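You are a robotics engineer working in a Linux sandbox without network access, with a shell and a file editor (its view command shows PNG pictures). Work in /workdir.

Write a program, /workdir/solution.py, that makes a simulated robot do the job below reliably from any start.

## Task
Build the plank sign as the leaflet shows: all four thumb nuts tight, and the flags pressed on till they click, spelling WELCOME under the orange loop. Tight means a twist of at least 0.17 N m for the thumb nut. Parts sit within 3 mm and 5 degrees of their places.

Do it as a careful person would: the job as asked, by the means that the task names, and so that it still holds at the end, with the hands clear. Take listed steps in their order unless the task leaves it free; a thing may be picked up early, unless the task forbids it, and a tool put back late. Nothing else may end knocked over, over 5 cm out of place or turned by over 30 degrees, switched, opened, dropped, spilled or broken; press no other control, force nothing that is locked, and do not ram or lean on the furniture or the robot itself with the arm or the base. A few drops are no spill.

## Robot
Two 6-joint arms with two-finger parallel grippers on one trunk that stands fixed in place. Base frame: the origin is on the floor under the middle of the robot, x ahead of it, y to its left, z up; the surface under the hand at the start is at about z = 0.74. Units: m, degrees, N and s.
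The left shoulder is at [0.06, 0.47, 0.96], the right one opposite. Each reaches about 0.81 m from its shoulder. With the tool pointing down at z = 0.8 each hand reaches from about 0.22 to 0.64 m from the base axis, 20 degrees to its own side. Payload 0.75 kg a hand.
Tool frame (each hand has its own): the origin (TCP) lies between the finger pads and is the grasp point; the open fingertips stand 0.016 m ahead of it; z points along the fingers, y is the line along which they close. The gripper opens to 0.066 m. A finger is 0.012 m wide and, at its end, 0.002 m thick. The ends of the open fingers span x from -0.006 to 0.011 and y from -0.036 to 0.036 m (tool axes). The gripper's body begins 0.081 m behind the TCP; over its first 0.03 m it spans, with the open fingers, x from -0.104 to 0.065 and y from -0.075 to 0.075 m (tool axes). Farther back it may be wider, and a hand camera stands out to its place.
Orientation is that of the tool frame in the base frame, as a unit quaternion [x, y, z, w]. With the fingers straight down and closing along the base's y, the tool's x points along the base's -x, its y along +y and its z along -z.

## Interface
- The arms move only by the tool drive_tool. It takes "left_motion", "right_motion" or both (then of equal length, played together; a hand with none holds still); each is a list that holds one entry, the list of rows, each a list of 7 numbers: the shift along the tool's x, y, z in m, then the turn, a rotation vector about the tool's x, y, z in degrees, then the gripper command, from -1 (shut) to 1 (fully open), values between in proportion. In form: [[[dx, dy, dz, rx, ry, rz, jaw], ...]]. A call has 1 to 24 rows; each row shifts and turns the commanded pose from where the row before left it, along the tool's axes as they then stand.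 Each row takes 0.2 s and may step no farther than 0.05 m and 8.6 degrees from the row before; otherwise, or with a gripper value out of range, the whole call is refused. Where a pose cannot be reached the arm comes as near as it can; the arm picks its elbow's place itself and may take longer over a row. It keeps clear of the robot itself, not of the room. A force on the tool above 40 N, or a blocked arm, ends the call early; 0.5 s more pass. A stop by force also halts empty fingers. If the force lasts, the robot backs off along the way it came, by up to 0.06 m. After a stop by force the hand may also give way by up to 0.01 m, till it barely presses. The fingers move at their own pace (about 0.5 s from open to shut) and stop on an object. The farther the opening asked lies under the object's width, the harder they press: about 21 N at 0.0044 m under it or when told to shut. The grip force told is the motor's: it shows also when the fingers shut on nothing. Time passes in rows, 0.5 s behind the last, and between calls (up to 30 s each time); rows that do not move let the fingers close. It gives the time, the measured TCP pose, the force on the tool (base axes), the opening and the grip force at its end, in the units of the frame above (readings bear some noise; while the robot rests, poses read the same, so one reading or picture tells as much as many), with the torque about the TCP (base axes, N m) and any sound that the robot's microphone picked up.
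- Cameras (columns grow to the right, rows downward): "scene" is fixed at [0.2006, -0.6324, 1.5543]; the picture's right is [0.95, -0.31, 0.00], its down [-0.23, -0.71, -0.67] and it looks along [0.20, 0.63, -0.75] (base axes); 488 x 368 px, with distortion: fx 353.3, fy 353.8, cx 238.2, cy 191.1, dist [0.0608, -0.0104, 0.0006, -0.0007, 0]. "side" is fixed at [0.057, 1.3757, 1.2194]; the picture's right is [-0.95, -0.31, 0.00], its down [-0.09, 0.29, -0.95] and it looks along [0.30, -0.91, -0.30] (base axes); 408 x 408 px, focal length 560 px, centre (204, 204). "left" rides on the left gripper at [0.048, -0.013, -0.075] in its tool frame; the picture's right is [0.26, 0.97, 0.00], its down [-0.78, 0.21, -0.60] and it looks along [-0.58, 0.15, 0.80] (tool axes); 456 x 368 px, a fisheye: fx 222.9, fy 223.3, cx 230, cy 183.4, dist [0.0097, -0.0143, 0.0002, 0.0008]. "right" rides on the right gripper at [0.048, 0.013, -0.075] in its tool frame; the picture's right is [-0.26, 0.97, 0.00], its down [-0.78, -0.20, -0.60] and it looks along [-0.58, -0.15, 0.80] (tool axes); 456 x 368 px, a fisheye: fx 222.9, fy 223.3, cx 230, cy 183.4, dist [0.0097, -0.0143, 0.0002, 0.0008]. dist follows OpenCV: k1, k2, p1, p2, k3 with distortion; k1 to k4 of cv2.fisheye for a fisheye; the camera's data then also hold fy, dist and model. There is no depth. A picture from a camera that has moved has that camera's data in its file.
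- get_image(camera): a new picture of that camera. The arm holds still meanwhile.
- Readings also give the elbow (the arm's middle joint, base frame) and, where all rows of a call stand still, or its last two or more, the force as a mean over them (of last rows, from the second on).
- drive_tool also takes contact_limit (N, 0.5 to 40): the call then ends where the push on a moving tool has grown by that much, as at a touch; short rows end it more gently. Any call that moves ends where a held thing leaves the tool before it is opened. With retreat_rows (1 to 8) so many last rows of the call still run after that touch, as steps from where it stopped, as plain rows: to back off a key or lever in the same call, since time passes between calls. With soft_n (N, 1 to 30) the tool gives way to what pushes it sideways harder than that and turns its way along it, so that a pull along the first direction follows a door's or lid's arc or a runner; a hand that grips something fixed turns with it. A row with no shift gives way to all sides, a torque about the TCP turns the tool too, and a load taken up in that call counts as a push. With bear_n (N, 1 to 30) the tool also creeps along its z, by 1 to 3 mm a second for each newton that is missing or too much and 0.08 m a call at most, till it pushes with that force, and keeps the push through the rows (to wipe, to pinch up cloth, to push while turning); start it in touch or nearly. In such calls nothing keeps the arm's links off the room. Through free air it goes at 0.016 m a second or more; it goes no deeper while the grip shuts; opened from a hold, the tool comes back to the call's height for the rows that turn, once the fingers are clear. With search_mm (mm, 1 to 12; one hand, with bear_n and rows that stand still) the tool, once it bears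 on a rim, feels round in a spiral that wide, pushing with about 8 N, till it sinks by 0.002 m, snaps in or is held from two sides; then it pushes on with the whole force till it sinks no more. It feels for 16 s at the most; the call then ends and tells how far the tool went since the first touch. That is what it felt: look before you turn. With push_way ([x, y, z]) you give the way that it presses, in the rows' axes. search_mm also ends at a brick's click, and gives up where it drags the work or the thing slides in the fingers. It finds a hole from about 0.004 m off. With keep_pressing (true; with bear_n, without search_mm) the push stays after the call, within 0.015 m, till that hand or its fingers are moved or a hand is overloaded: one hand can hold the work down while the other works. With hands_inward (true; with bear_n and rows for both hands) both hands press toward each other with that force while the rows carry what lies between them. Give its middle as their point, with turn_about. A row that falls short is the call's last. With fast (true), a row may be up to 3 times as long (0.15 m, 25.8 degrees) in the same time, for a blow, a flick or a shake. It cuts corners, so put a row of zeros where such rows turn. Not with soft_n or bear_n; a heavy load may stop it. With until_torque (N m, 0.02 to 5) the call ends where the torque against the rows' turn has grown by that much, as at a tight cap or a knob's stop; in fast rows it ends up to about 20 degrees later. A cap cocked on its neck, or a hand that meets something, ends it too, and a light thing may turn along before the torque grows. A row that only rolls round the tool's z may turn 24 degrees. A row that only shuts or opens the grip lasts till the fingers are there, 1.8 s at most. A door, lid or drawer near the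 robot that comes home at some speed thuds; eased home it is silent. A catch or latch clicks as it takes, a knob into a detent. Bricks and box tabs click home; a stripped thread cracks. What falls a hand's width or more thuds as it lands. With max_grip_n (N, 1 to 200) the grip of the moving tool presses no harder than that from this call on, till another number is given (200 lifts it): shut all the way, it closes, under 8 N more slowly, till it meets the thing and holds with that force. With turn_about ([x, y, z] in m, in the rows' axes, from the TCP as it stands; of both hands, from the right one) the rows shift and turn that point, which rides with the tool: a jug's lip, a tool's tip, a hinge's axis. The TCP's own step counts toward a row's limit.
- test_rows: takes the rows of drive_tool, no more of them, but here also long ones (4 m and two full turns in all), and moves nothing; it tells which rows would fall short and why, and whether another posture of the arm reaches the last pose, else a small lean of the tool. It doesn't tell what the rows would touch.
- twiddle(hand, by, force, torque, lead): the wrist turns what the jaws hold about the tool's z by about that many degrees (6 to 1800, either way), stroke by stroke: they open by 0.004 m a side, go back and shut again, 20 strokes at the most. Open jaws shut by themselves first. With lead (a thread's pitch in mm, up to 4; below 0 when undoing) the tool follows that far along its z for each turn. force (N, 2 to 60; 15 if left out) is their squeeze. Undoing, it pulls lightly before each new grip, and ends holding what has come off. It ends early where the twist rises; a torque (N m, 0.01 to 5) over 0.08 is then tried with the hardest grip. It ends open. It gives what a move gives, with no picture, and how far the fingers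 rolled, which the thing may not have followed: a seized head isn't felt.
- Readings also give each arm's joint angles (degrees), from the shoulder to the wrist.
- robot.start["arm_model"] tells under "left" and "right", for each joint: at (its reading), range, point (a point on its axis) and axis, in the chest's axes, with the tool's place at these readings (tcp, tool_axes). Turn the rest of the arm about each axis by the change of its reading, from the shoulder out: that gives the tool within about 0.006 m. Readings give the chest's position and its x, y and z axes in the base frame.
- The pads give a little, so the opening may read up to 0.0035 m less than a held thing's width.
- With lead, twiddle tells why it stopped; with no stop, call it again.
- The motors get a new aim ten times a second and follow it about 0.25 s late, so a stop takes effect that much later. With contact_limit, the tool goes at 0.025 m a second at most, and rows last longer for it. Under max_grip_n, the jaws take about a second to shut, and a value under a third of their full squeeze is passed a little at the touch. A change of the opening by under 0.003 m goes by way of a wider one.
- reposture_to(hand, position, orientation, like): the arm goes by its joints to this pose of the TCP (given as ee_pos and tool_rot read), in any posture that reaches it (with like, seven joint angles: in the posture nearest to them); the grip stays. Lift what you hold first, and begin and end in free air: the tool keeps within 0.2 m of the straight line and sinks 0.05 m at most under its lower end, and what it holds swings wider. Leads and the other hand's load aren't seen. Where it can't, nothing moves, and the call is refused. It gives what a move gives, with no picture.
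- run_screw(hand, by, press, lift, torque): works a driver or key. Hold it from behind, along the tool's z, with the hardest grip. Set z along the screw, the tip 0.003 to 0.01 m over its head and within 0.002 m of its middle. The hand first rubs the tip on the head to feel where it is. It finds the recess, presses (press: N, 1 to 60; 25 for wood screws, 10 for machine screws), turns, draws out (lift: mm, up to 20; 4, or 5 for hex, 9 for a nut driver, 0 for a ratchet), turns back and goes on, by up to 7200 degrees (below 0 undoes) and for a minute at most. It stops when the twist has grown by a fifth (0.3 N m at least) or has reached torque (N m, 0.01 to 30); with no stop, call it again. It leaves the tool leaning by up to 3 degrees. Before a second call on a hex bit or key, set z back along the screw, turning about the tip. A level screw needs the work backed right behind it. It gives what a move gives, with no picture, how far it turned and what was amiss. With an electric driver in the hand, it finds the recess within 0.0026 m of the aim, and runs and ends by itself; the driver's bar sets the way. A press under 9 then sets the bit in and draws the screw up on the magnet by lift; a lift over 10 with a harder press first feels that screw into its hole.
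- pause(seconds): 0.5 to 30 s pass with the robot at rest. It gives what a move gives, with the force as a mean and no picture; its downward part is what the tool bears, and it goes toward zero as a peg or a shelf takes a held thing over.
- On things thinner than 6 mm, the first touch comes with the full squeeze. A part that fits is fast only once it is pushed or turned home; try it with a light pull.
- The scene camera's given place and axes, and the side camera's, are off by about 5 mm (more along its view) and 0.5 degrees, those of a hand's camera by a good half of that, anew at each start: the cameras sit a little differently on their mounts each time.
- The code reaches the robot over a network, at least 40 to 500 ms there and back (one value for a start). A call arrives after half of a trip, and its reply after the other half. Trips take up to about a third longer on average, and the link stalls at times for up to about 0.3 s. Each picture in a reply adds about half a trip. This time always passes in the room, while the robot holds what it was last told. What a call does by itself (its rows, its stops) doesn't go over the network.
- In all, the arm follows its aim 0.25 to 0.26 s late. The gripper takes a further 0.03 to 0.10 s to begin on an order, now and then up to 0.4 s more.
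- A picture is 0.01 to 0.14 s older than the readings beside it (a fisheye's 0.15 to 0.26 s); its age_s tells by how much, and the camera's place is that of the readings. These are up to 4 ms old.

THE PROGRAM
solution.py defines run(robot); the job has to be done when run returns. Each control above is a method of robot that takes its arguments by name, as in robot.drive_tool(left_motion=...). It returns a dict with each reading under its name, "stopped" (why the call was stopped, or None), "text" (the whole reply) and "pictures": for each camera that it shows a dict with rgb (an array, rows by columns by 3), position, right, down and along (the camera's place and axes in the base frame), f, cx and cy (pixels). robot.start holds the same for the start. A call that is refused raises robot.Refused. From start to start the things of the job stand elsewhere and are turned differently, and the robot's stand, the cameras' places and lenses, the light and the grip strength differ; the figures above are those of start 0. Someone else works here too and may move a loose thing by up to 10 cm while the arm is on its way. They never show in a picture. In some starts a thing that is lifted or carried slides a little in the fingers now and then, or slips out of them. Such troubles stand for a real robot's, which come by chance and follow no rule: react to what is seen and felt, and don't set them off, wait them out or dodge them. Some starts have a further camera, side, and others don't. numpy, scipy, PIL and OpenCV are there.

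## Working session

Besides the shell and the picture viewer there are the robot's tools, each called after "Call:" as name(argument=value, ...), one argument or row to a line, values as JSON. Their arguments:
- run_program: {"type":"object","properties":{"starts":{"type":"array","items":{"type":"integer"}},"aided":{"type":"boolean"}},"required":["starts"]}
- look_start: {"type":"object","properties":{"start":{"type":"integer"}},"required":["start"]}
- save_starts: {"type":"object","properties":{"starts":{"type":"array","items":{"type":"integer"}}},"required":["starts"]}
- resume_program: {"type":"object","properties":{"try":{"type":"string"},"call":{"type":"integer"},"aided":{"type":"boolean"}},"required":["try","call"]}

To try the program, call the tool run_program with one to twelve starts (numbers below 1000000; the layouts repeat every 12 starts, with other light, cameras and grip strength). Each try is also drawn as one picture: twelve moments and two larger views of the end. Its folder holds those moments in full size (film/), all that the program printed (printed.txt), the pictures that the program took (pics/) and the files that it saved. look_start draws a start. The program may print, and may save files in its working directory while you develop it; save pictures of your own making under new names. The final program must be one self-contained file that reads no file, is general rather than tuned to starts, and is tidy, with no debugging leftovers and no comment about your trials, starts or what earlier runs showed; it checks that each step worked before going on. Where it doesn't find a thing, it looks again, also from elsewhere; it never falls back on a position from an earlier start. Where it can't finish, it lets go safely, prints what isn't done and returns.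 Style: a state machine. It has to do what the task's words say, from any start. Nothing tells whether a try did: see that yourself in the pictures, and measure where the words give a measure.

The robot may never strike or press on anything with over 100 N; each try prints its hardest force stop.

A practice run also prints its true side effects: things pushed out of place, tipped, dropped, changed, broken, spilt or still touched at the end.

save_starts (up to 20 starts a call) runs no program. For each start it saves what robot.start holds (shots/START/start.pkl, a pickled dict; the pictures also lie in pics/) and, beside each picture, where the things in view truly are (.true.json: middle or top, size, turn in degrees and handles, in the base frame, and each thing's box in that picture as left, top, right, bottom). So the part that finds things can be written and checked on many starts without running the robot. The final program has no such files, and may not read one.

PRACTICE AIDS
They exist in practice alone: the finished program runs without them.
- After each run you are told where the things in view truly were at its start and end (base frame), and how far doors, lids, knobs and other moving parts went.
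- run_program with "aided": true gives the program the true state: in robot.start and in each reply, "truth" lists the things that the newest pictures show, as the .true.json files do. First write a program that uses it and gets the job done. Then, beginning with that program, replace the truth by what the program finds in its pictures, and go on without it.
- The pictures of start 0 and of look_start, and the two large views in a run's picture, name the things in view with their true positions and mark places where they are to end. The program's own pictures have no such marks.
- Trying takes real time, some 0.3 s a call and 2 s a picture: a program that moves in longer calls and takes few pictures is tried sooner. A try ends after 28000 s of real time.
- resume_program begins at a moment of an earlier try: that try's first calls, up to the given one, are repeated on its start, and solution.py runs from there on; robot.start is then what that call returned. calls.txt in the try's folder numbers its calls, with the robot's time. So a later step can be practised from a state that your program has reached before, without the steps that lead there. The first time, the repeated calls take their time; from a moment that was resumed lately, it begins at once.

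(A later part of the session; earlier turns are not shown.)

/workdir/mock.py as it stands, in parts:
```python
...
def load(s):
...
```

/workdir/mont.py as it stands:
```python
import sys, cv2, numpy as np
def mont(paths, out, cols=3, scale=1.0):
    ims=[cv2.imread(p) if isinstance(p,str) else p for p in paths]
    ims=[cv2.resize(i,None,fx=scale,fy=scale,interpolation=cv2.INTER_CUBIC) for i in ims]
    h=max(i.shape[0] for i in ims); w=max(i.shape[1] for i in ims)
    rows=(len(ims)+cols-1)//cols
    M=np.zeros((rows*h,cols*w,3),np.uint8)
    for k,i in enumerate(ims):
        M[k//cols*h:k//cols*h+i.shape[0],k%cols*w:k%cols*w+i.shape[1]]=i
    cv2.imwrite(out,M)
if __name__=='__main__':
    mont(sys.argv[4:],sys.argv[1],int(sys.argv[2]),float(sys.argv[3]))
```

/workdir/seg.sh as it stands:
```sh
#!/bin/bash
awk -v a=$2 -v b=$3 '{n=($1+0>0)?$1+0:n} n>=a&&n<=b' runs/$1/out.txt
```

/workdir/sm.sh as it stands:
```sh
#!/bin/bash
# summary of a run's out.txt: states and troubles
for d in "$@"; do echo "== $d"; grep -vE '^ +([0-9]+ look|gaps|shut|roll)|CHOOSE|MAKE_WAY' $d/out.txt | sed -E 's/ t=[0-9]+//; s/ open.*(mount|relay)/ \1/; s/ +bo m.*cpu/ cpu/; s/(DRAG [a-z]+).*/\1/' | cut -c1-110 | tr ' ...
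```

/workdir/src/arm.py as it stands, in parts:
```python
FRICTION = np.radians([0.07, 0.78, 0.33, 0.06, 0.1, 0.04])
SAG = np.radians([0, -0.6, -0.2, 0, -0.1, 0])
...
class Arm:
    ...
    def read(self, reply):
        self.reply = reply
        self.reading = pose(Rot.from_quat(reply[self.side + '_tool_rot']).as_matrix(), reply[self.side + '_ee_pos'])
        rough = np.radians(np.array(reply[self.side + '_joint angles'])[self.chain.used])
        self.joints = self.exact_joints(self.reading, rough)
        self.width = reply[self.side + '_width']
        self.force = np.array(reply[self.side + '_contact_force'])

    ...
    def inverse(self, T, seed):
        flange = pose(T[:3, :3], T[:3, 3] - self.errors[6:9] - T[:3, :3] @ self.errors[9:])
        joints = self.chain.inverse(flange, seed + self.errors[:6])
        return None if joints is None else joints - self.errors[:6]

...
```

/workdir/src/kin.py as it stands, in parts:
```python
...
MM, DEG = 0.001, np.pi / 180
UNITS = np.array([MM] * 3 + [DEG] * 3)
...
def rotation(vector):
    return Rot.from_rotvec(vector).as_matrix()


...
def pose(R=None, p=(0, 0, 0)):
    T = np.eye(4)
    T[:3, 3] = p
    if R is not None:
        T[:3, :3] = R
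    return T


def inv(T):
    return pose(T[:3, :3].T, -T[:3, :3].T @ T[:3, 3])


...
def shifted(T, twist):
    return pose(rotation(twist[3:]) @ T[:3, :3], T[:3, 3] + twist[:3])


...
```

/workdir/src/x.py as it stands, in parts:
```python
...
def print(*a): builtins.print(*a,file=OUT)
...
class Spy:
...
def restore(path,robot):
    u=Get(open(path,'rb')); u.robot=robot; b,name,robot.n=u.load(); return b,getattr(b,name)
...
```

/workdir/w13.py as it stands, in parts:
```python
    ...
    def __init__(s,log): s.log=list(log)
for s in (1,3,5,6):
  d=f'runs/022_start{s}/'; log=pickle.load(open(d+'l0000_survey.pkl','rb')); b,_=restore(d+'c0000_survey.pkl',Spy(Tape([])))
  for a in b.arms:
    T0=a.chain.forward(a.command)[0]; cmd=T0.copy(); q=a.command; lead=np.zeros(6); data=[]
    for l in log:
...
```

Call:
run_program(
  starts=[6],
  aided=true,
)

```text
start 6: the program ran to its end; ended at 319 s after 172 calls; force stops 0; side effects: none; picture: runs/023_start6/film.png
truly, at the start (base frame, m): sign backing board middle [0.498, 0.11, 0.758], turned -91.0 degrees; purple plank middle [0.449, 0.406, 0.76], turned -5.0 degrees; black plank middle [0.463, 0.474, 0.764], turned -5.0 degrees; green plank middle [0.443, 0.339, 0.76], turned -5.0 degrees; end strap middle [0.384, 0.542, 0.758], turned -95.0 degrees; end strap middle [0.544, 0.529, 0.758], turned -95.0 degrees; thumb nut middle [0.386, -0.062, 0.746], turned 180.0 degrees; thumb nut middle [0.267, -0.364, 0.746], turned -16.0 degrees; thumb nut middle [0.348, 0.097, 0.746], turned 151.0 degrees; thumb nut middle [0.308, -0.053, 0.746], turned -70.0 degrees; orange letter flag middle [0.456, -0.26, 0.75], turned -63.0 degrees; cream letter flag middle [0.353, -0.153, 0.75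], turned -86.0 degrees; purple letter flag middle [0.5, -0.188, 0.75], turned 145.0 degrees; green letter flag middle [0.387, -0.247, 0.75], turned 26.0 degrees; yellow letter flag middle [0.638, -0.089, 0.746], turned -44.0 degrees; pink letter flag middle [0.425, -0.397, 0.746], turned -29.0 degrees
truly, at the end (base frame, m): sign backing board middle [0.384, 0.089, 0.758], turned -92.0 degrees; purple plank middle [0.406, 0.088, 0.758], turned 88.0 degrees; black plank middle [0.463, 0.474, 0.764], turned -5.0 degrees; green plank middle [0.443, 0.339, 0.76], turned -5.0 degrees; end strap middle [0.384, 0.542, 0.758], turned -95.0 degrees; end strap middle [0.544, 0.529, 0.758], turned -95.0 degrees; thumb nut middle [0.416, -0.126, 0.75], turned 179.0 degrees; thumb nut middle [0.267, -0.364, 0.746], turned -16.0 degrees; thumb nut middle [0.455, -0.144, 0.75], turned 154.0 degrees; thumb nut middle [0.415, -0.164, 0.75], turned -70.0 degrees; orange letter flag middle [0.457, -0.26, 0.75], turned -63.0 degrees; cream letter flag middle [0.353, -0.153, 0.75], turned -86.0 degrees; purple letter flag middle [0.5, -0.188, 0.75], turned 145.0 degrees; green letter flag middle [0.388, -0.246, 0.75], turned 26.0 degrees; yellow letter flag middle [0.638, -0.089, 0.746], turned -44.0 degrees; pink letter flag middle [0.425, -0.397, 0.746], turned -29.0 degrees
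setbacks 0 todo 15
```

```bash
cd /workdir; ./seg.sh 023_start6 100 200 | cut -c1-190; sed -e "s/for s in (1,3,5,6)/for s in (6,)/; s/022_/023_/; s/T0=a.chain.forward(a.command)\[0\]; cmd=T0.copy(); q=a.command/k=[l['args'] for l in log if l['args'].get('hand')==a.side][0]; log=log[[l['args'] for l in log].index(k):] if 0 else log; T0=pose(Rot.from_quat(k['orientation']).as_matrix(),k['position']); cmd=T0.copy(); q=a.command/" w13.py > w16.py; head -20 runs/023_start6/calls.txt | cut -c1-200
```

```text
  100 look board m0.90/152 mv[0.7 -0.2 -0.8 0.2] err[-6.3 1.0 -2.0 0.1] F[10.1 -6.0 -6.2]
      shut 5.0 of 6.0 F[-2.7 1.9 0.4]
  109 look board m0.92/130 mv[-1.0 0.6 -0.9 -0.0] err[-6.0 0.8 -1.5 -0.5] F[0.6 0.3 -7.1]
109 t=195 CHOOSE
109 t=195 MAKE_WAY
109 t=195 DRAG right [415.7 118.8 -70.5] -> [361.5 90.1 -92.1]
  112 look board m0.98/211 mv[0.7 2.5 -1.8 0.1] err[-5.3 3.3 -3.3 -0.3] F[-10.0 -11.7 1.5]
  117 look board m0.92/236 mv[-0.0 -0.1 0.8 0.2] err[-5.4 3.2 -2.5 -0.2] F[2.6 1.9 -5.9]
      shut 5.0 of 6.0 F[2.6 3.9 0.4]
  126 look board m0.98/222 mv[-1.3 -1.3 1.6 0.4] err[-5.5 1.8 -2.2 0.3] F[-0.9 0.8 -6.7]
126 t=224 CHOOSE
126 t=224 FETCH purple plank left tilt 0 open 16 cost 0.2 from [440.1 408.9 764.2] to [403.9 86.2 760.3] mount
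  129 look purple m1.00/139 mv[1.8 0.4 -0.5 -0.1] err[-7.1 3.3 -0.2 0.7] F[-8.9 2.6 2.9]
  133 look purple m1.00/135 mv[1.8 -0.4 1.2 -0.1] err[-5.3 2.9 1.0 0.6] F[3.9 -1.2 -7.1]
      shut 39.8 of 41.0 F[0.3 0.0 3.5]
137 t=240 PRESENT
  141 look board m0.99/152 mv[-2.3 0.7 1.3 -0.1] err[-7.8 2.5 -0.9 0.2] F[-7.4 8.0 2.3] || purple m0.98/185 err[0.3 0.3 0.7 -0.1] trueoff[-2.6 -4.6 40.0 0.0] tilt 2
      gaps [-2.2 -4.1 46.1] [-2.4 -4.4 35.4] hand [-0.2 0.4 -0.2 0.2 -0.3 0.0] w39.8
141 t=249 THREAD
  144 look board m0.91/148 mv[-0.2 0.2 0.3 0.0] err[-8.0 2.6 -0.6 0.2] F[-8.3 9.4 2.0] || purple m0.98/190 err[-0.0 0.7 0.1 -0.1] trueoff[-1.6 -3.5 27.0 0.0] tilt 2
      gaps [-1.6 -2.4 32.1] [-1.7 -3.2 22.1] hand [0.1 0.4 -0.2 0.1 -0.2 0.0] w39.8
  150 look board m0.91/147 mv[0.5 -0.0 -0.2 -0.0] err[-7.6 2.6 -0.8 0.1] F[1.5 -2.2 -7.7] || purple m0.99/190 err[0.3 0.2 0.1 -0.0] trueoff[-1.7 -0.5 31.0 0.0] tilt 2
      gaps [-1.4 -0.3 35.3] [-1.5 -0.4 26.8] hand [-0.1 0.4 -0.2 0.0 -0.2 0.0] w39.8
  155 look board m0.93/143 mv[-0.4 0.2 0.1 0.0] err[-7.9 2.8 -0.7 0.2] F[-6.7 6.9 2.2] || purple m0.99/190 err[-0.4 0.7 0.0 -0.0] trueoff[-0.7 -0.5 31.0 0.0] tilt 2
      gaps [-1.0 0.3 35.2] [-1.2 0.2 26.9] hand [-0.3 0.4 -0.1 -0.1 -0.2 0.0] w39.8
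  167 look board m0.91/147 mv[-3.3 3.1 0.2 0.3] err[-7.2 2.0 -0.4 0.5] F[6.6 -7.8 -5.7] || purple m0.96/191 err[-0.9 -0.5 -0.6 -0.3] trueoff[1.2 0.6 12.0 0.0] tilt 1
      gaps [0.4 0.8 12.0] [0.4 -0.6 10.7] hand [0.1 0.4 -0.2 0.3 0.0 0.0] w39.8
167 t=313 RELEASE
168 t=315 VERIFY
  172 look board m0.94/173 mv[0.5 -1.7 0.6 -0.1] err[-6.8 0.3 0.2 0.3] F[10.7 -11.9 -5.2] || purple m0.97/214 err[-0.3 -0.1 -1.1 -0.0] trueoff[0.2 0.5 0.0 0.0] tilt 0
done: purple plank
172 t=318 CHOOSE
1 2.4 s drive_tool
2 3.2 s reposture_to
3 4.0 s reposture_to
4 5.7 s drive_tool
5 5.8 s get_image
6 8.1 s drive_tool
7 8.1 s get_image
8 10.1 s drive_tool
9 10.2 s get_image
10 14.4 s drive_tool
11 14.5 s get_image
12 17.9 s drive_tool
13 18.0 s get_image
14 20.2 s drive_tool
15 20.2 s get_image
16 22.1 s drive_tool
17 22.1 s get_image
18 23.8 s drive_tool
19 23.8 s get_image
20 27.6 s drive_tool
```

```bash
cd /workdir; cat > w16.py <<'EOF'
exec(open('dev.py').read()); exec(open('src/x.py').read()); from builtins import print
from scipy.optimize import least_squares
np.set_printoptions(precision=2,suppress=True,linewidth=200)
class Tape:
    Refused=KeyError; start={}
    def __init__(s,log): s.log=list(log)
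for d in sys.argv[1:]:
  d=f'runs/{d}/'; log=pickle.load(open(d+'l0000_survey.pkl','rb')); b,_=restore(d+'c0000_survey.pkl',Spy(Tape([])))
  for a in b.arms:
    cmd=None; data=[]
    for l in log:
        k=l['args']
        if k.get('hand')==a.side:
            T0=cmd=pose(Rot.from_quat(k['orientation']).as_matrix(),k['position']); a.read(l['reply']); q=a.chain.inverse(cmd,a.joints); lead=np.clip(q-a.joints-SAG,-FRICTION,FRICTION)
        if a.side+'_motion' not in k or cmd is None: continue
        for r in k[a.side+'_motion'][0]:
            cmd=cmd@pose(rotation(np.radians(r[3:6])),r[:3]); q2=a.chain.inverse(cmd,q); lead=np.clip(lead+(q2-q),-FRICTION,FRICTION); q=q2
        a.read(l['reply']); data.append((cmd,a.joints,lead))
    W=np.array([.1,.4,.25,.1,.1,.05])*DEG
    def res(e): E=shifted(T0,e*UNITS)@inv(T0); return np.array([a.chain.inverse(E@c,j)-j-l for c,j,l in data])
    e=least_squares(lambda e:((res(e)-SAG)/W).ravel(),np.zeros(6),loss='soft_l1').x
    print(d,a.side,'E',e,'\n    mean',res(e*0).mean(0)/DEG,'std',res(e*0).std(0)/DEG)
EOF
OMP_NUM_THREADS=1 python3 w16.py 023_start6; echo '{"setbacks":0}' > v/conf.json
```

```text
runs/023_start6/ left E [-0.39  0.51 -1.44  0.06  0.09  0.08] 
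    mean [ 0.03 -0.8  -0.57  0.04  0.07 -0.04] std [0.15 0.25 0.25 0.09 0.23 0.24]
runs/023_start6/ right E [-0.67 -0.47 -0.83 -0.03  0.07 -0.01] 
    mean [ 0.   -0.85 -0.46  0.03 -0.09 -0.  ] std [0.16 0.37 0.36 0.13 0.41 0.18]
```

Call:
run_program(
  starts=[6,1,3,5],
  aided=true,
)

```text
start 6: the program ran to its end; ended at 913 s after 467 calls; force stops 0; side effects: we strap is still touched; picture: runs/024_start6/film.png
truly, at the start (base frame, m): sign backing board middle [0.498, 0.11, 0.758], turned -91.0 degrees; purple plank middle [0.449, 0.406, 0.76], turned -5.0 degrees; black plank middle [0.463, 0.474, 0.764], turned -5.0 degrees; green plank middle [0.443, 0.339, 0.76], turned -5.0 degrees; end strap middle [0.384, 0.542, 0.758], turned -95.0 degrees; end strap middle [0.544, 0.529, 0.758], turned -95.0 degrees; thumb nut middle [0.386, -0.062, 0.746], turned 180.0 degrees; thumb nut middle [0.267, -0.364, 0.746], turned -16.0 degrees; thumb nut middle [0.348, 0.097, 0.746], turned 151.0 degrees; thumb nut middle [0.308, -0.053, 0.746], turned -70.0 degrees; orange letter flag middle [0.456, -0.26, 0.75], turned -63.0 degrees; cream letter flag middle [0.353, -0.153, 0.75], turned -86.0 degrees; purple letter flag middle [0.5, -0.188, 0.75], turned 145.0 degrees; green letter flag middle [0.387, -0.247, 0.75], turned 26.0 degrees; yellow letter flag middle [0.638, -0.089, 0.746], turned -44.0 degrees; pink letter flag middle [0.425, -0.397, 0.746], turned -29.0 degrees
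truly, at the end (base frame, m): sign backing board middle [0.384, 0.09, 0.758], turned -90.0 degrees; purple plank middle [0.406, 0.09, 0.758], turned 90.0 degrees; black plank middle [0.364, 0.082, 0.762], turned -90.0 degrees; green plank middle [0.322, 0.089, 0.758], turned 90.0 degrees; end strap middle [0.384, 0.542, 0.758], turned -95.0 degrees; end strap middle [0.373, 0.238, 0.794], turned 178.0 degrees; thumb nut middle [0.435, -0.126, 0.75], turned 179.0 degrees; thumb nut middle [0.267, -0.364, 0.746], turned -16.0 degrees; thumb nut middle [0.474, -0.146, 0.75], turned 154.0 degrees; thumb nut middle [0.395, -0.144, 0.75], turned -115.0 degrees; orange letter flag middle [0.457, -0.26, 0.75], turned -63.0 degrees; cream letter flag middle [0.354, -0.152, 0.75], turned -86.0 degrees; purple letter flag middle [0.5, -0.188, 0.75], turned 145.0 degrees; green letter flag middle [0.388, -0.246, 0.75], turned 26.0 degrees; yellow letter flag middle [0.638, -0.089, 0.746], turned -44.0 degrees; pink letter flag middle [0.425, -0.397, 0.746], turned -29.0 degrees
setbacks 1 todo 13

start 1: the program ran to its end; ended at 948 s after 474 calls; force stops 0; side effects: none; picture: runs/024_start1/film.png
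truly, at the start (base frame, m): sign backing board middle [0.481, 0.013, 0.758], turned -89.0 degrees; purple plank middle [0.454, 0.286, 0.76], turned 0.0 degrees; black plank middle [0.463, 0.354, 0.764], turned 0.0 degrees; green plank middle [0.454, 0.218, 0.76], turned 0.0 degrees; end strap middle [0.38, 0.417, 0.758], turned -90.0 degrees; end strap middle [0.54, 0.416, 0.758], turned -90.0 degrees; thumb nut middle [0.645, -0.102, 0.746], turned -152.0 degrees; thumb nut middle [0.296, 0.044, 0.746], turned 8.0 degrees; thumb nut middle [0.349, -0.314, 0.75], turned -152.0 degrees; thumb nut middle [0.413, -0.313, 0.75], turned -58.0 degrees; orange letter flag middle [0.555, -0.402, 0.75], turned -13.0 degrees; cream letter flag middle [0.486, -0.41, 0.75], turned -64.0 degrees; purple letter flag middle [0.503, -0.326, 0.75], turned -139.0 degrees; green letter flag middle [0.327, -0.238, 0.75], turned 144.0 degrees; yellow letter flag middle [0.613, -0.159, 0.746], turned -121.0 degrees; pink letter flag middle [0.309, -0.048, 0.746], turned 111.0 degrees
truly, at the end (base frame, m): sign backing board middle [0.336, -0.019, 0.758], turned -85.0 degrees; purple plank middle [0.358, -0.016, 0.758], turned 95.0 degrees; black plank middle [0.317, -0.03, 0.762], turned -85.0 degrees; green plank middle [0.274, -0.026, 0.758], turned 95.0 degrees; end strap middle [0.329, -0.163, 0.764], turned -85.0 degrees; end strap middle [0.302, 0.121, 0.764], turned -85.0 degrees; thumb nut middle [0.645, -0.102, 0.746], turned -152.0 degrees; thumb nut middle [0.26, 0.117, 0.773], turned 133.0 degrees; thumb nut middle [0.349, -0.313, 0.75], turned -152.0 degrees; thumb nut middle [0.413, -0.312, 0.75], turned -58.0 degrees; orange letter flag middle [0.554, -0.401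, 0.75], turned -13.0 degrees; cream letter flag middle [0.486, -0.409, 0.75], turned -64.0 degrees; purple letter flag middle [0.503, -0.326, 0.75], turned -139.0 degrees; green letter flag middle [0.327, -0.237, 0.75], turned 144.0 degrees; yellow letter flag middle [0.613, -0.159, 0.746], turned -121.0 degrees; pink letter flag middle [0.381, -0.263, 0.75], turned 135.0 degrees
setbacks 1 todo 11

start 3: the program ran to its end; ended at 964 s after 464 calls; force stops 0; side effects: none; picture: runs/024_start3/film.png
truly, at the start (base frame, m): sign backing board middle [0.495, 0.099, 0.758], turned -93.0 degrees; purple plank middle [0.438, 0.389, 0.76], turned -3.0 degrees; black plank middle [0.455, 0.589, 0.748], turned 0.0 degrees; green plank middle [0.435, 0.321, 0.76], turned -3.0 degrees; end strap middle [0.368, 0.522, 0.758], turned -93.0 degrees; end strap middle [0.528, 0.515, 0.758], turned -93.0 degrees; thumb nut middle [0.539, -0.344, 0.746], turned 10.0 degrees; thumb nut middle [0.37, -0.033, 0.746], turned -125.0 degrees; thumb nut middle [0.493, -0.25, 0.75], turned -90.0 degrees; thumb nut middle [0.355, 0.124, 0.746], turned -136.0 degrees; orange letter flag middle [0.264, -0.167, 0.746], turned 161.0 degrees; cream letter flag middle [0.312, -0.428, 0.746], turned -24.0 degrees; purple letter flag middle [0.635, -0.262, 0.746], turned 85.0 degrees; green letter flag middle [0.416, -0.402, 0.746], turned -129.0 degrees; yellow letter flag middle [0.377, -0.299, 0.75], turned 30.0 degrees; pink letter flag middle [0.339, 0.039, 0.746], turned 122.0 degrees
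truly, at the end (base frame, m): sign backing board middle [0.292, 0.058, 0.758], turned -114.0 degrees; purple plank middle [0.312, 0.049, 0.758], turned 66.0 degrees; black plank middle [0.27, 0.059, 0.762], turned -114.0 degrees; green plank middle [0.236, 0.084, 0.758], turned 66.0 degrees; end strap middle [0.222, -0.051, 0.764], turned 67.0 degrees; end strap middle [0.332, 0.196, 0.764], turned -115.0 degrees; thumb nut middle [0.539, -0.344, 0.746], turned 10.0 degrees; thumb nut middle [0.294, 0.214, 0.773], turned -46.0 degrees; thumb nut middle [0.493, -0.252, 0.75], turned -89.0 degrees; thumb nut middle [0.257, -0.109, 0.746], turned -136.0 degrees; orange letter flag middle [0.264, -0.167, 0.746], turned 161.0 degrees; cream letter flag middle [0.312, -0.428, 0.746], turned -24.0 degrees; purple letter flag middle [0.635, -0.262, 0.746], turned 85.0 degrees; green letter flag middle [0.416, -0.402, 0.746], turned -129.0 degrees; yellow letter flag middle [0.377, -0.302, 0.75], turned 31.0 degrees; pink letter flag middle [0.355, -0.197, 0.75], turned 137.0 degrees
setbacks 1 todo 11

start 5: the program ran to its end; ended at 814 s after 402 calls; force stops 0; side effects: we back is still touched; we strap is still touched; we nut is still touched; picture: runs/024_start5/film.png
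truly, at the start (base frame, m): sign backing board middle [0.481, 0.051, 0.758], turned 43.0 degrees; purple plank middle [0.473, 0.361, 0.76], turned 5.0 degrees; black plank middle [0.475, 0.43, 0.764], turned 5.0 degrees; green plank middle [0.479, 0.293, 0.76], turned 5.0 degrees; end strap middle [0.386, 0.483, 0.758], turned -85.0 degrees; end strap middle [0.545, 0.499, 0.758], turned -85.0 degrees; thumb nut middle [0.375, -0.347, 0.75], turned -66.0 degrees; thumb nut middle [0.556, -0.319, 0.75], turned -139.0 degrees; thumb nut middle [0.317, -0.22, 0.75], turned -58.0 degrees; thumb nut middle [0.397, -0.184, 0.75], turned 9.0 degrees; orange letter flag middle [0.446, -0.464, 0.746], turned -48.0 degrees; cream letter flag middle [0.45, -0.341, 0.75], turned -168.0 degrees; purple letter flag middle [0.468, -0.185, 0.75], turned 10.0 degrees; green letter flag middle [0.264, -0.157, 0.746], turned -154.0 degrees; yellow letter flag middle [0.483, -0.277, 0.75], turned -93.0 degrees; pink letter flag middle [0.304, -0.395, 0.746], turned -104.0 degrees
truly, at the end (base frame, m): sign backing board middle [0.293, -0.045, 0.758], turned 135.0 degrees; purple plank middle [0.277, -0.059, 0.757], turned 135.0 degrees; black plank middle [0.301, -0.024, 0.762], turned 135.0 degrees; green plank middle [0.337, 0.0, 0.759], turned 135.0 degrees; end strap middle [0.206, 0.072, 0.764], turned -45.0 degrees; end strap middle [0.408, -0.132, 0.766], turned 136.0 degrees; thumb nut middle [0.385, -0.381, 0.75], turned -61.0 degrees; thumb nut middle [0.563, -0.338, 0.75], turned -133.0 degrees; thumb nut middle [0.317, -0.259, 0.75], turned -53.0 degrees; thumb nut middle [0.438, -0.102, 0.781], turned -99.0 degrees; orange letter flag middle [0.446, -0.464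, 0.746], turned -48.0 degrees; cream letter flag middle [0.46, -0.369, 0.75], turned -163.0 degrees; purple letter flag middle [0.463, -0.212, 0.75], turned 15.0 degrees; green letter flag middle [0.264, -0.157, 0.746], turned -154.0 degrees; yellow letter flag middle [0.487, -0.302, 0.75], turned -89.0 degrees; pink letter flag middle [0.312, -0.435, 0.746], turned -85.0 degrees
setbacks 1 todo 11
```

```bash
cd /workdir; ./sm.sh runs/024_*; tail -25 runs/024_start6/out.txt | cut -c1-200
```

```text
== runs/024_start1
0 SURVEY; cpu 87;44 FETCH M right tilt 0 relay;54 RELAY;58 FETCH nut right tilt 8 relay;69 RELAY;74 DRAG right;93 DRAG left;110 FETCH purple plank left tilt 0 mount;117 PRESENT;121 THREAD;164 RELEASE;165 VERIFY;done: purple plank;169 FETCH black plank left tilt 0 mount;179 PRESENT;185 THREAD;229 RELEASE;230 VERIFY;done: black plank;234 FETCH green plank left tilt 0 mount;243 PRESENT;247 THREAD;274 RELEASE;275 VERIFY;done: green plank;279 FETCH strap left tilt 0 mount;300 PRESENT;302 THREAD;315 RELEASE;316 VERIFY;done: strap;319 FETCH strap left tilt 8 relay;326 RELAY;331 FETCH strap right tilt 0 mount;349 PRESENT;351 THREAD;364 RELEASE;365 VERIFY;done: strap;368 FETCH nut right tilt 8 relay;378 RELAY;382 FETCH nut left tilt 0 mount;395 PRESENT;398 THREAD;415 START_NUT;417 RUN_DOWN;   >466  | stopped in row 14 (left hand): the torque grew by the amount asked; the commanded pose is now the m;466 TIGHTEN;tighten: the board is not where it was;474 RECOVER;
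== runs/024_start3
0 SURVEY; cpu 86;44 FETCH M right tilt 8 relay;55 RELAY;60 FETCH nut right tilt 0 relay;72 RELAY;76 FETCH nut left tilt 16 relay;86 RELAY;91 DRAG left;111 DRAG right;131 FETCH purple plank left tilt 0 mount;142 PRESENT;146 THREAD;173 RELEASE;174 VERIFY;done: purple plank;178 FETCH black plank left tilt 0 mount;187 PRESENT;192 THREAD;219 RELEASE;220 VERIFY;done: black plank;224 FETCH green plank left tilt 0 mount;236 PRESENT;240 THREAD;263 RELEASE;264 VERIFY;done: green plank;268 FETCH strap left tilt 0 mount;278 PRESENT;280 THREAD;292 RELEASE;293 VERIFY;done: strap;296 FETCH strap left tilt 0 relay;304 RELAY;311 FETCH strap right tilt 0 mount;324 PRESENT;326 THREAD;340 RELEASE;341 VERIFY;done: strap;344 FETCH nut right tilt 0 relay;356 RELAY;360 FETCH nut left tilt 0 mount;376 PRESENT;379 THREAD;407 START_NUT;409 RUN_DOWN;   >453  | stopped in row 13 (left hand): the torque grew by the amount asked; the commanded pose is now the m;453 TIGHTEN;tighten: the board is not where it was;464 RECOVER;
== runs/024_start5
0 SURVEY; cpu 85;44 DRAG left;66 DRAG left;84 DRAG right;101 FETCH purple plank left tilt 0 mount;110 PRESENT;114 THREAD;140 RELEASE;141 VERIFY;done: purple plank;145 FETCH black plank left tilt 0 mount;154 PRESENT;158 THREAD;187 RELEASE;188 VERIFY;done: black plank;192 FETCH green plank left tilt 0 mount;204 PRESENT;208 THREAD;253 RELEASE;254 VERIFY;done: green plank;258 FETCH strap left tilt 0 relay;276 RELAY;283 FETCH strap right tilt 0 mount;296 PRESENT;298 THREAD;325 RELEASE;326 VERIFY;done: strap;329 FETCH strap left tilt 0 mount;338 PRESENT;340 THREAD;367 RELEASE;368 VERIFY;done: strap;371 FETCH nut right tilt 0 mount;380 PRESENT;382 THREAD;397 START_NUT;399 RUN_DOWN;   >402  | stopped in row 13 (right hand): the arm was blocked (hand on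 something outside); the commanded pose;run_down: stopped in row 13 (right hand): the arm was blocked (hand on something outside); the commanded pose ;402 RECOVER;
== runs/024_start6
0 SURVEY; cpu 86;44 FETCH nut right tilt 0 relay;57 RELAY;61 FETCH nut right tilt 0 relay;71 RELAY;75 FETCH nut right tilt 24 relay;90 RELAY;94 DRAG left;115 DRAG right;135 FETCH purple plank left tilt 0 mount;144 PRESENT;149 THREAD;188 RELEASE;189 VERIFY;done: purple plank;193 FETCH black plank left tilt 0 relay;204 RELAY;207 FETCH black plank left tilt 0 mount;218 PRESENT;224 THREAD;278 RELEASE;279 VERIFY;done: black plank;283 FETCH green plank left tilt 0 mount;295 PRESENT;299 THREAD;321 RELEASE;322 VERIFY;done: green plank;326 FETCH strap left tilt 0 mount;349 PRESENT;351 THREAD;thread: the strap does not go on;467 RECOVER;
      gaps [19.3 -2.7 18.3] [20.8 -1.5 4.6] hand [0.8 0.2 0.7 0.8 -11.6 -1.9] w4.5
  382 look board m0.25/8 mv[-0.6 5.4 0.1 1.0] err[-7.0 0.5 0.4 -0.0] F[-0.8 -0.8 4.3] || strap m0.37/58 err[-1.5 -2.3 -9.4 -83.5] trueoff[4.5 4.2 15.5 82.0] tilt 91
      gaps [4.1 1.9 6.7] [2.0 1.9 5.5] hand [0.7 -0.2 2.3 0.7 -12.7 -1.9] w4.5
  384 look board m0.86/10 mv[-0.0 -0.2 -0.6 -0.2] err[-7.0 0.3 -0.2 -0.2] F[-7.4 5.7 3.0] || strap m0.29/58 err[-0.0 -2.0 -8.9 -84.8] trueoff[19.6 5.1 24.5 84.0] tilt 91
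      gaps [20.1 3.1 15.1] [19.0 3.2 16.2] hand [0.2 -1.5 1.9 0.7 -12.5 -1.0] w4.5
  398 look board m0.40/7 mv[-0.4 5.4 -1.7 1.8] err[-5.5 -1.9 -1.9 0.6] F[-3.9 1.2 0.3] || strap m0.51/61 err[-1.6 -4.2 -10.9 -81.2] trueoff[4.2 5.6 16.5 77.0] tilt 91
      gaps [5.6 1.3 5.6] [-0.5 1.5 5.6] hand [1.3 -2.7 5.6 0.6 -13.3 1.0] w4.5
  400 look board m0.92/9 mv[-0.8 2.7 0.6 -0.1] err[-6.3 0.7 -1.3 0.6] F[-3.9 2.4 1.5] || strap m0.49/60 err[1.7 -3.8 -11.1 -82.0] trueoff[20.2 5.2 25.5 81.0] tilt 91
      gaps [22.6 1.4 14.2] [21.2 1.4 14.5] hand [1.2 -3.3 6.0 0.7 -13.1 2.0] w4.5
  413 look board m0.60/4 mv[0.2 -0.2 0.7 -0.0] err[-6.1 -0.1 -0.6 -0.5] F[-3.0 1.8 3.1] || strap m0.51/60 err[0.9 -6.6 -13.1 -73.7] trueoff[-3.7 2.8 18.5 73.0] tilt 92
      gaps [-2.2 -3.8 6.7] [-3.2 -3.7 4.1] hand [1.5 -3.2 7.2 0.5 -15.6 2.0] w4.5
  415 look board m1.00/5 mv[2.4 -8.8 -0.3 -1.6] err[-6.7 1.3 -0.9 -0.1] F[-7.1 5.4 2.7] || strap m0.57/60 err[2.7 -4.1 -12.7 -80.1] trueoff[9.2 -0.1 28.5 82.0] tilt 91
      gaps [10.6 -4.3 16.5] [13.3 -4.2 15.1] hand [0.6 -3.3 7.2 0.6 -16.6 1.3] w4.5
  430 look board m0.80/4 mv[0.2 -1.0 -0.5 0.0] err[-6.5 0.3 -1.3 -0.1] F[4.3 -3.3 1.5] || strap m0.46/60 err[1.6 -6.2 -11.9 -83.4] trueoff[-6.6 3.0 20.5 82.0] tilt 91
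      gaps [-4.0 -3.2 8.8] [-6.0 -3.2 8.4] hand [1.9 -3.3 7.0 0.4 -17.7 1.9] w4.5
  432 look board m0.50/3 mv[2.5 -9.7 -0.0 -2.1] err[-5.9 0.9 -1.4 -0.2] F[-8.2 4.8 2.5] || strap m0.54/63 err[3.1 -7.9 -10.9 -83.9] trueoff[7.3 2.3 28.5 86.0] tilt 91
      gaps [8.9 -5.7 18.4] [11.9 -5.6 16.7] hand [2.7 -3.5 6.9 0.5 -19.0 1.7] w4.5
  447 look board m0.60/4 mv[0.2 -0.7 0.3 0.1] err[-5.7 0.1 -1.1 -0.1] F[-1.6 0.0 1.9] || strap m0.39/60 err[2.1 -7.5 -11.3 -86.0] trueoff[-6.6 6.7 18.5 85.0] tilt 91
      gaps [-3.8 -0.7 6.9] [-5.2 -0.7 7.5] hand [1.7 -3.4 6.5 0.4 -19.4 2.3] w4.5
  449 look board m0.00/0 mv[0.2 -10.8 -0.1 -1.7] err[-6.4 0.6 -1.2 0.2] F[-8.0 8.3 2.0] || strap m0.59/61 err[2.6 -6.4 -10.6 -81.8] trueoff[-0.0 6.5 27.5 85.0] tilt 92
      gaps [0.3 0.1 16.5] [5.0 0.2 17.3] hand [2.2 -3.5 6.5 0.6 -19.8 1.4] w4.5
  465 look board m0.86/5 mv[0.1 -0.7 -0.1 0.0] err[-6.3 -0.0 -1.3 0.2] F[3.1 -1.4 -0.5] || strap m0.52/62 err[1.8 -7.6 -9.5 -85.9] trueoff[-4.0 4.5 17.5 85.0] tilt 91
      gaps [-1.6 -3.1 9.3] [-2.9 -3.0 6.8] hand [3.7 -3.0 5.6 0.4 -22.0 1.6] w4.5
thread: the strap does not go on
467 t=912 RECOVER
```

```bash
cd /workdir; for s in 1 3 5; do echo == $s; awk '/FETCH nut/{a=""} {a=a"\n"$0} END{print a}' runs/024_start$s/out.txt | cut -c1-200 | tail -42; done
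```

```text
== 1
      gaps [0.5 0.2 14.2] [0.5 0.2 14.2] hand [0.4 0.2 -1.2 -0.0 0.1 0.0] w22.3
  415 look board m1.00/10 mv[0.3 0.6 -0.0 -0.1] err[-1.3 0.1 -0.4 -0.3] F[-4.1 4.3 14.5] || nut m0.85/19 err[-1.4 -1.4 -0.3 0.0] trueoff[0.7 0.5 5.5 0.0] tilt 0
      gaps [-0.6 -0.9 5.2] [-0.6 -0.9 5.2] hand [-0.8 0.4 -1.1 -0.0 0.1 -0.0] w22.3
415 t=833 START_NUT
      roll -163 at -161 twist -0.112 tq -0.38 w22.3 F[-3.1 4.2 9.6]
417 t=836 RUN_DOWN
      roll 163 at 163 twist 0.023 tq 0.11 w22.3 F[-1.3 0.9 7.4]
      roll -163 at -163 twist -0.013 tq -0.03 w37.3 F[-1.3 2.8 1.5]
  421 look board m1.00/10 mv[0.5 -0.1 -1.0 -0.2] err[-1.8 1.0 -1.4 -0.5] F[-1.3 2.8 1.5] || nut m0.89/27 err[-0.9 -1.6 -0.1 0.0] trueoff[0.7 0.5 5.5 0.0] tilt 0
      shut 23.0 of 25.5 F[-0.9 0.4 -0.1]
      roll 163 at 163 twist 0.016 tq 0.14 w22.3 F[-1.9 3.2 -0.6]
      roll -163 at -163 twist -0.014 tq -0.03 w37.3 F[-2.4 2.3 -3.3]
  428 look board m1.00/10 mv[0.7 -2.4 0.2 -0.0] err[-1.0 0.6 -1.2 -0.5] F[-2.4 2.3 -3.3] || nut m0.90/30 err[-0.5 -2.8 0.6 0.0] trueoff[0.8 1.5 4.5 0.0] tilt 0
      shut 22.3 of 25.5 F[4.2 -6.1 0.4]
      roll 163 at 163 twist 0.007 tq -0.05 w22.3 F[1.5 -3.5 -0.7]
      roll -163 at -163 twist 0.010 tq 0.04 w37.3 F[1.3 -2.3 -4.7]
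  438 look board m1.00/10 mv[-1.5 3.4 -0.2 -0.0] err[-0.5 1.0 -1.4 -0.5] F[1.3 -2.3 -4.7] || nut m0.75/28 err[-0.5 -2.8 0.7 0.0] trueoff[0.8 1.5 3.5 0.0] tilt 0
      shut 22.3 of 25.5 F[4.5 -7.2 -1.2]
      roll 163 at 162 twist 0.037 tq 0.09 w22.3 F[2.5 -3.8 0.1]
      roll -163 at -162 twist -0.033 tq -0.09 w37.3 F[2.6 -2.9 -3.7]
  444 look board m1.00/10 mv[-2.4 2.2 0.1 -0.0] err[-1.0 1.2 -1.4 -0.5] F[2.6 -2.9 -3.7] || nut m0.88/30 err[-0.9 -2.9 0.7 0.0] trueoff[0.8 1.5 2.5 0.0] tilt 0
      shut 23.2 of 25.5 F[-0.5 1.0 -1.3]
      roll 163 at 163 twist 0.022 tq 0.02 w23.0 F[-0.6 1.0 -2.0]
      roll -163 at -163 twist 0.001 tq -0.1 w37.0 F[0.8 0.4 -5.5]
  453 look board m1.00/10 mv[1.0 -1.7 0.2 -0.2] err[-0.9 0.1 -1.1 0.4] F[0.8 0.4 -5.5] || nut m0.84/29 err[-1.5 -0.4 1.2 0.0] trueoff[1.9 -1.0 1.5 0.0] tilt 0
      shut 23.7 of 25.5 F[-0.1 -1.6 -0.4]
      roll 163 at 163 twist 0.009 tq 0.0 w23.2 F[1.1 -1.5 -1.2]
      roll -163 at -163 twist -0.002 tq 0.0 w37.3 F[1.5 -2.9 -6.2]
  460 look board m1.00/10 mv[0.1 -0.2 -0.1 -0.4] err[-0.9 0.9 -1.2 -0.0] F[1.5 -2.9 -6.2] || nut m0.93/29 err[-0.6 -1.3 1.4 0.0] trueoff[0.9 -0.0 0.5 0.0] tilt 0
      shut 23.0 of 25.5 F[-0.7 1.8 1.9]
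   >466  | stopped in row 14 (left hand): the torque grew by the amount asked; the commanded pose is now the me
      roll 163 at 112 twist -0.000 tq 0.02 w0.0 F[-1.1 3.1 -0.8]
466 t=935 TIGHTEN
      roll 122 at 122 twist 0.014 tq -0.05 w0.0 F[0.5 -1.5 1.7]
      roll 132 at 132 twist 0.024 tq 0.0 w0.0 F[1.7 -2.0 -1.6]
      roll 142 at 142 twist 0.033 tq -0.01 w0.0 F[1.0 -1.3 -0.4]
      roll 152 at 151 twist 0.040 tq 0.01 w0.0 F[2.0 -1.6 -0.8]
      roll 162 at 162 twist 0.032 tq 0.0 w0.0 F[1.4 -2.4 -0.6]
      roll -163 at -163 twist 0.008 tq 0.07 w37.0 F[-0.4 -0.1 1.6]
  474 look board m0.27/8 mv[-4.9 -5.0 0.6 4.5] err[-3.9 23.4 -0.6 0.5] F[-0.4 -0.1 1.6] || nut m0.81/16 err[-2.2 1.6 1.0 0.0] trueoff[1.9 -1.4 -0.5 0.0] tilt 0
tighten: the board is not where it was
474 t=947 RECOVER
== 3
407 t=844 START_NUT
      roll -163 at -162 twist -0.048 tq -0.21 w22.0 F[-3.2 2.3 3.9]
409 t=848 RUN_DOWN
      roll 163 at 163 twist 0.014 tq 0.04 w21.9 F[-3.9 4.2 3.7]
      roll -163 at -163 twist -0.013 tq -0.12 w36.9 F[-1.8 1.8 2.5]
  413 look board m1.00/8 mv[-0.5 0.2 1.0 0.1] err[-0.2 -1.5 2.7 -0.2] F[-1.8 1.8 2.5] || nut m0.89/28 err[-1.2 -0.9 -0.1 0.0] trueoff[0.7 0.5 4.5 0.0] tilt 0
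      shut 22.0 of 25.5 F[-0.6 1.5 1.9]
      roll 163 at 162 twist 0.029 tq -0.03 w22.0 F[-0.7 -0.2 2.3]
      roll -163 at -163 twist -0.004 tq 0.04 w37.0 F[1.5 -1.7 2.6]
  420 look board m1.00/8 mv[-3.2 -0.5 -0.6 0.9] err[-1.3 -1.7 2.1 -0.3] F[1.5 -1.7 2.6] || nut m0.89/28 err[-2.1 0.0 -1.0 0.0] trueoff[1.5 -0.1 4.5 0.0] tilt 0
      shut 22.8 of 25.5 F[6.3 -6.0 0.5]
      roll 163 at 162 twist 0.032 tq 0.01 w22.2 F[3.9 -3.8 -0.4]
      roll -163 at -163 twist -0.014 tq -0.02 w37.2 F[1.6 -1.9 -5.5]
  427 look board m1.00/8 mv[-2.3 -0.0 -0.0 0.8] err[-0.6 -1.4 2.1 -0.5] F[1.6 -1.9 -5.5] || nut m0.97/30 err[-1.0 -1.4 -0.7 0.0] trueoff[0.4 1.4 3.5 0.0] tilt 0
      shut 23.4 of 25.5 F[6.1 -6.5 0.7]
      roll 163 at 163 twist 0.015 tq 0.0 w22.2 F[3.3 -2.8 -0.7]
      roll -163 at -163 twist -0.012 tq -0.02 w37.2 F[0.6 -1.0 -5.1]
  434 look board m0.73/8 mv[-3.2 0.3 -1.5 0.7] err[-0.8 -1.7 0.6 -0.8] F[0.6 -1.0 -5.1] || nut m0.86/29 err[-1.3 -1.8 1.0 0.0] trueoff[1.2 1.7 2.5 0.0] tilt 0
      shut 23.2 of 25.5 F[6.4 -6.2 0.2]
      roll 163 at 163 twist 0.011 tq -0.03 w23.2 F[0.0 -1.8 -0.2]
      roll -163 at -163 twist 0.010 tq -0.05 w37.2 F[-0.9 0.4 -3.0]
  443 look board m1.00/8 mv[-0.7 -1.2 0.6 0.7] err[-0.6 -1.9 1.2 -0.1] F[-0.9 0.4 -3.0] || nut m0.93/29 err[-1.9 -0.3 0.9 0.0] trueoff[2.0 -0.4 1.5 0.0] tilt 0
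      shut 23.8 of 25.5 F[6.5 -5.6 0.1]
      roll 163 at 163 twist 0.019 tq 0.01 w23.8 F[5.2 -5.4 0.5]
      roll -163 at -163 twist 0.007 tq -0.05 w36.9 F[5.7 -4.5 -5.5]
  451 look board m1.00/8 mv[-1.1 0.0 -0.0 0.4] err[-0.7 -0.5 1.2 -0.8] F[5.7 -4.5 -5.5] || nut m0.93/29 err[-0.8 -2.3 -0.1 0.0] trueoff[0.8 1.1 0.5 0.0] tilt 0
      shut 23.0 of 25.5 F[0.8 -1.1 -0.9]
   >453  | stopped in row 13 (left hand): the torque grew by the amount asked; the commanded pose is now the me
      roll 163 at 83 twist -0.000 tq -0.18 w22.4 F[0.2 0.2 -0.5]
453 t=945 TIGHTEN
      roll 93 at 90 twist 0.126 tq 0.1 w21.7 F[1.3 -1.3 -0.8]
      roll 103 at 99 twist 0.164 tq 0.3 w21.7 F[1.1 -2.4 0.0]
      roll 113 at 110 twist 0.147 tq 0.24 w21.3 F[-1.7 2.9 -0.1]
      roll 123 at 119 twist 0.163 tq 0.33 w21.3 F[3.2 -2.3 0.7]
      roll 133 at 130 twist 0.162 tq 0.41 w21.3 F[3.0 -2.0 1.2]
      roll 143 at 140 twist 0.158 tq 0.29 w21.3 F[5.3 -3.5 0.3]
      roll 153 at 149 twist 0.187 tq 0.45 w21.3 F[2.4 0.0 -0.1]
      roll 163 at 158 twist 0.247 tq 0.52 w21.3 F[1.7 -1.4 -0.6]
      roll -163 at -164 twist 0.056 tq -0.02 w37.2 F[1.0 0.0 0.8]
  464 look board m0.18/8 mv[-7.3 4.3 -2.1 -0.3]  F[1.0 0.0 0.8] || nut m0.87/30 err[-0.9 0.2 2.1 0.0]
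tighten: the board is not where it was
464 t=963 RECOVER
== 5

371 t=737 FETCH nut right tilt 0 open 16 cost 0.2 from [396.0 -181.5 757.0] to [404.7 -91.4 778.5] mount
  374 look nut m0.86/29 mv[1.1 0.8 -2.1 -0.0] err[0.1 3.2 -1.5 0.0] F[-3.6 -3.2 3.3]
  378 look nut m0.90/29 mv[-0.0 0.1 0.4 0.0] err[0.1 3.3 -1.1 0.0] F[7.1 6.1 -6.5]
      shut 23.6 of 25.5 F[-5.4 -4.2 4.4]
380 t=751 PRESENT
  382 look board m1.00/8 mv[-0.7 -0.3 -1.8 -0.3] err[-3.3 1.7 -1.6 0.4] F[0.6 1.3 3.9] || nut m0.71/19 err[-0.3 -1.3 -0.1 0.0] trueoff[-2.1 2.0 32.5 0.0] tilt 1
      gaps [-2.4 0.7 32.4] [-2.4 0.7 32.4] hand [0.3 -0.3 -1.3 -0.0 -0.0 -0.0] w23.6
382 t=757 THREAD
  384 look board m0.91/8 mv[0.2 0.6 2.0 0.1] err[-3.0 2.3 0.4 0.6] F[1.7 1.8 5.5] || nut m0.95/19 err[-0.8 -1.2 -2.0 0.0] trueoff[-2.0 4.0 9.5 0.0] tilt 0
      gaps [-2.8 2.9 7.5] [-2.8 2.9 7.5] hand [0.3 -0.3 -1.1 -0.0 -0.0 0.0] w23.6
  390 look board m0.91/8 mv[0.1 -0.3 -0.2 -0.1] err[-3.0 2.0 0.1 0.5] F[-7.0 -8.6 1.7] || nut m0.91/19 err[-0.6 -1.3 -1.4 0.0] trueoff[0.9 2.0 15.5 0.0] tilt 0
      gaps [0.3 0.7 14.1] [0.3 0.7 14.1] hand [0.3 -0.3 -1.3 -0.0 0.0 0.0] w23.6
  397 look board m1.00/8 mv[0.3 0.1 0.1 0.0] err[-2.7 2.1 0.2 0.5] F[0.7 2.1 11.5] || nut m0.47/19 err[-1.2 -1.5 -2.1 0.0] trueoff[3.9 1.9 8.5 0.0] tilt 13
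      gaps [2.7 0.5 6.4] [2.7 0.5 6.4] hand [-0.8 -0.1 -2.0 -0.0 0.0 0.0] w22.2
397 t=799 START_NUT
      roll -163 at -162 twist -0.036 tq -0.04 w22.4 F[-0.8 -2.5 7.2]
399 t=804 RUN_DOWN
      roll 163 at 163 twist 0.001 tq 0.05 w22.4 F[1.3 0.4 8.6]
   >402  | stopped in row 13 (right hand): the arm was blocked (hand on something outside); the commanded pose 
run_down: stopped in row 13 (right hand): the arm was blocked (hand on something outside); the commanded pose is now the measured one
402 t=814 RECOVER
```

```bash
cd /workdir; python3 mont.py v/a.png 2 0.8 runs/024_start5/o0382.jpg runs/024_start5/o0390.jpg runs/024_start5/o0397.jpg runs/024_start1/o0428.jpg; ./seg.sh 024_start6 326 368 | cut -c1-200
```

```text
  326 look board m0.86/68 mv[-0.1 -0.7 -0.2 -0.0] err[-7.0 1.2 -0.3 -0.2] F[6.3 -11.4 -4.9] || green  m0.97/214 err[1.7 -0.5 0.1 -0.1] trueoff[-0.2 0.4 0.0 0.0] tilt 0
done: green plank
326 t=582 CHOOSE
326 t=582 FETCH strap left tilt 0 open 16 cost 0.7 from [535.3 532.4 761.4] to [347.6 243.9 767.2] mount
  329 look strap m1.00/115 mv[-0.4 0.5 1.4 -0.1] err[-9.1 3.9 2.3 0.6] F[-11.3 -0.8 1.8]
  339 look strap m1.00/116 mv[0.2 0.1 0.4 0.0] err[-8.9 4.0 2.6 0.6] F[0.0 -1.5 -5.2]
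      shut 19.0 of 20.0 F[8.5 0.8 -0.5]
349 t=610 PRESENT
  351 look board m0.00/0 mv[0.3 -0.9 0.4 0.3] err[-6.8 0.3 0.1 0.0] F[0.6 -0.7 4.5] || strap m0.96/84 err[-1.2 -0.9 1.5 0.5] trueoff[-1.3 -0.9 27.5 -1.0] tilt 1
      gaps [-2.1 -1.9 28.5] [-2.9 -1.8 29.6] hand [-0.7 0.1 -0.2 0.3 0.6 0.1] w19.0
351 t=615 THREAD
  353 look board m0.52/15 mv[0.0 0.7 -0.0 -0.1] err[-6.7 1.0 0.1 -0.1] F[-5.6 5.6 2.8] || strap m1.00/84 err[-0.4 -0.9 0.9 0.1] trueoff[20.7 -1.1 11.5 0.0] tilt 1
      gaps [20.3 -2.0 12.0] [20.4 -2.0 12.9] hand [-0.7 0.1 -0.2 0.2 0.6 0.1] w19.0
  365 look board m0.50/10 mv[-1.3 8.5 -0.1 -0.0] err[-7.1 0.4 0.0 -0.1] F[1.5 -2.0 0.5] || strap m0.50/56 err[-0.3 -0.7 -5.2 82.2] trueoff[7.7 -1.4 8.5 -82.0] tilt 90
      gaps [7.2 -2.1 5.0] [7.5 -2.0 1.6] hand [-0.7 -0.0 0.1 0.4 -1.9 -0.5] w4.5
  367 look board m0.91/8 mv[-0.3 0.3 0.3 0.0] err[-7.4 0.8 0.3 -0.0] F[-7.0 6.3 3.2] || strap m0.32/58 err[-0.7 -2.0 -7.0 -86.1] trueoff[20.8 -0.1 18.5 87.0] tilt 90
      gaps [19.3 -2.7 18.3] [20.8 -1.5 4.6] hand [0.8 0.2 0.7 0.8 -11.6 -1.9] w4.5
```

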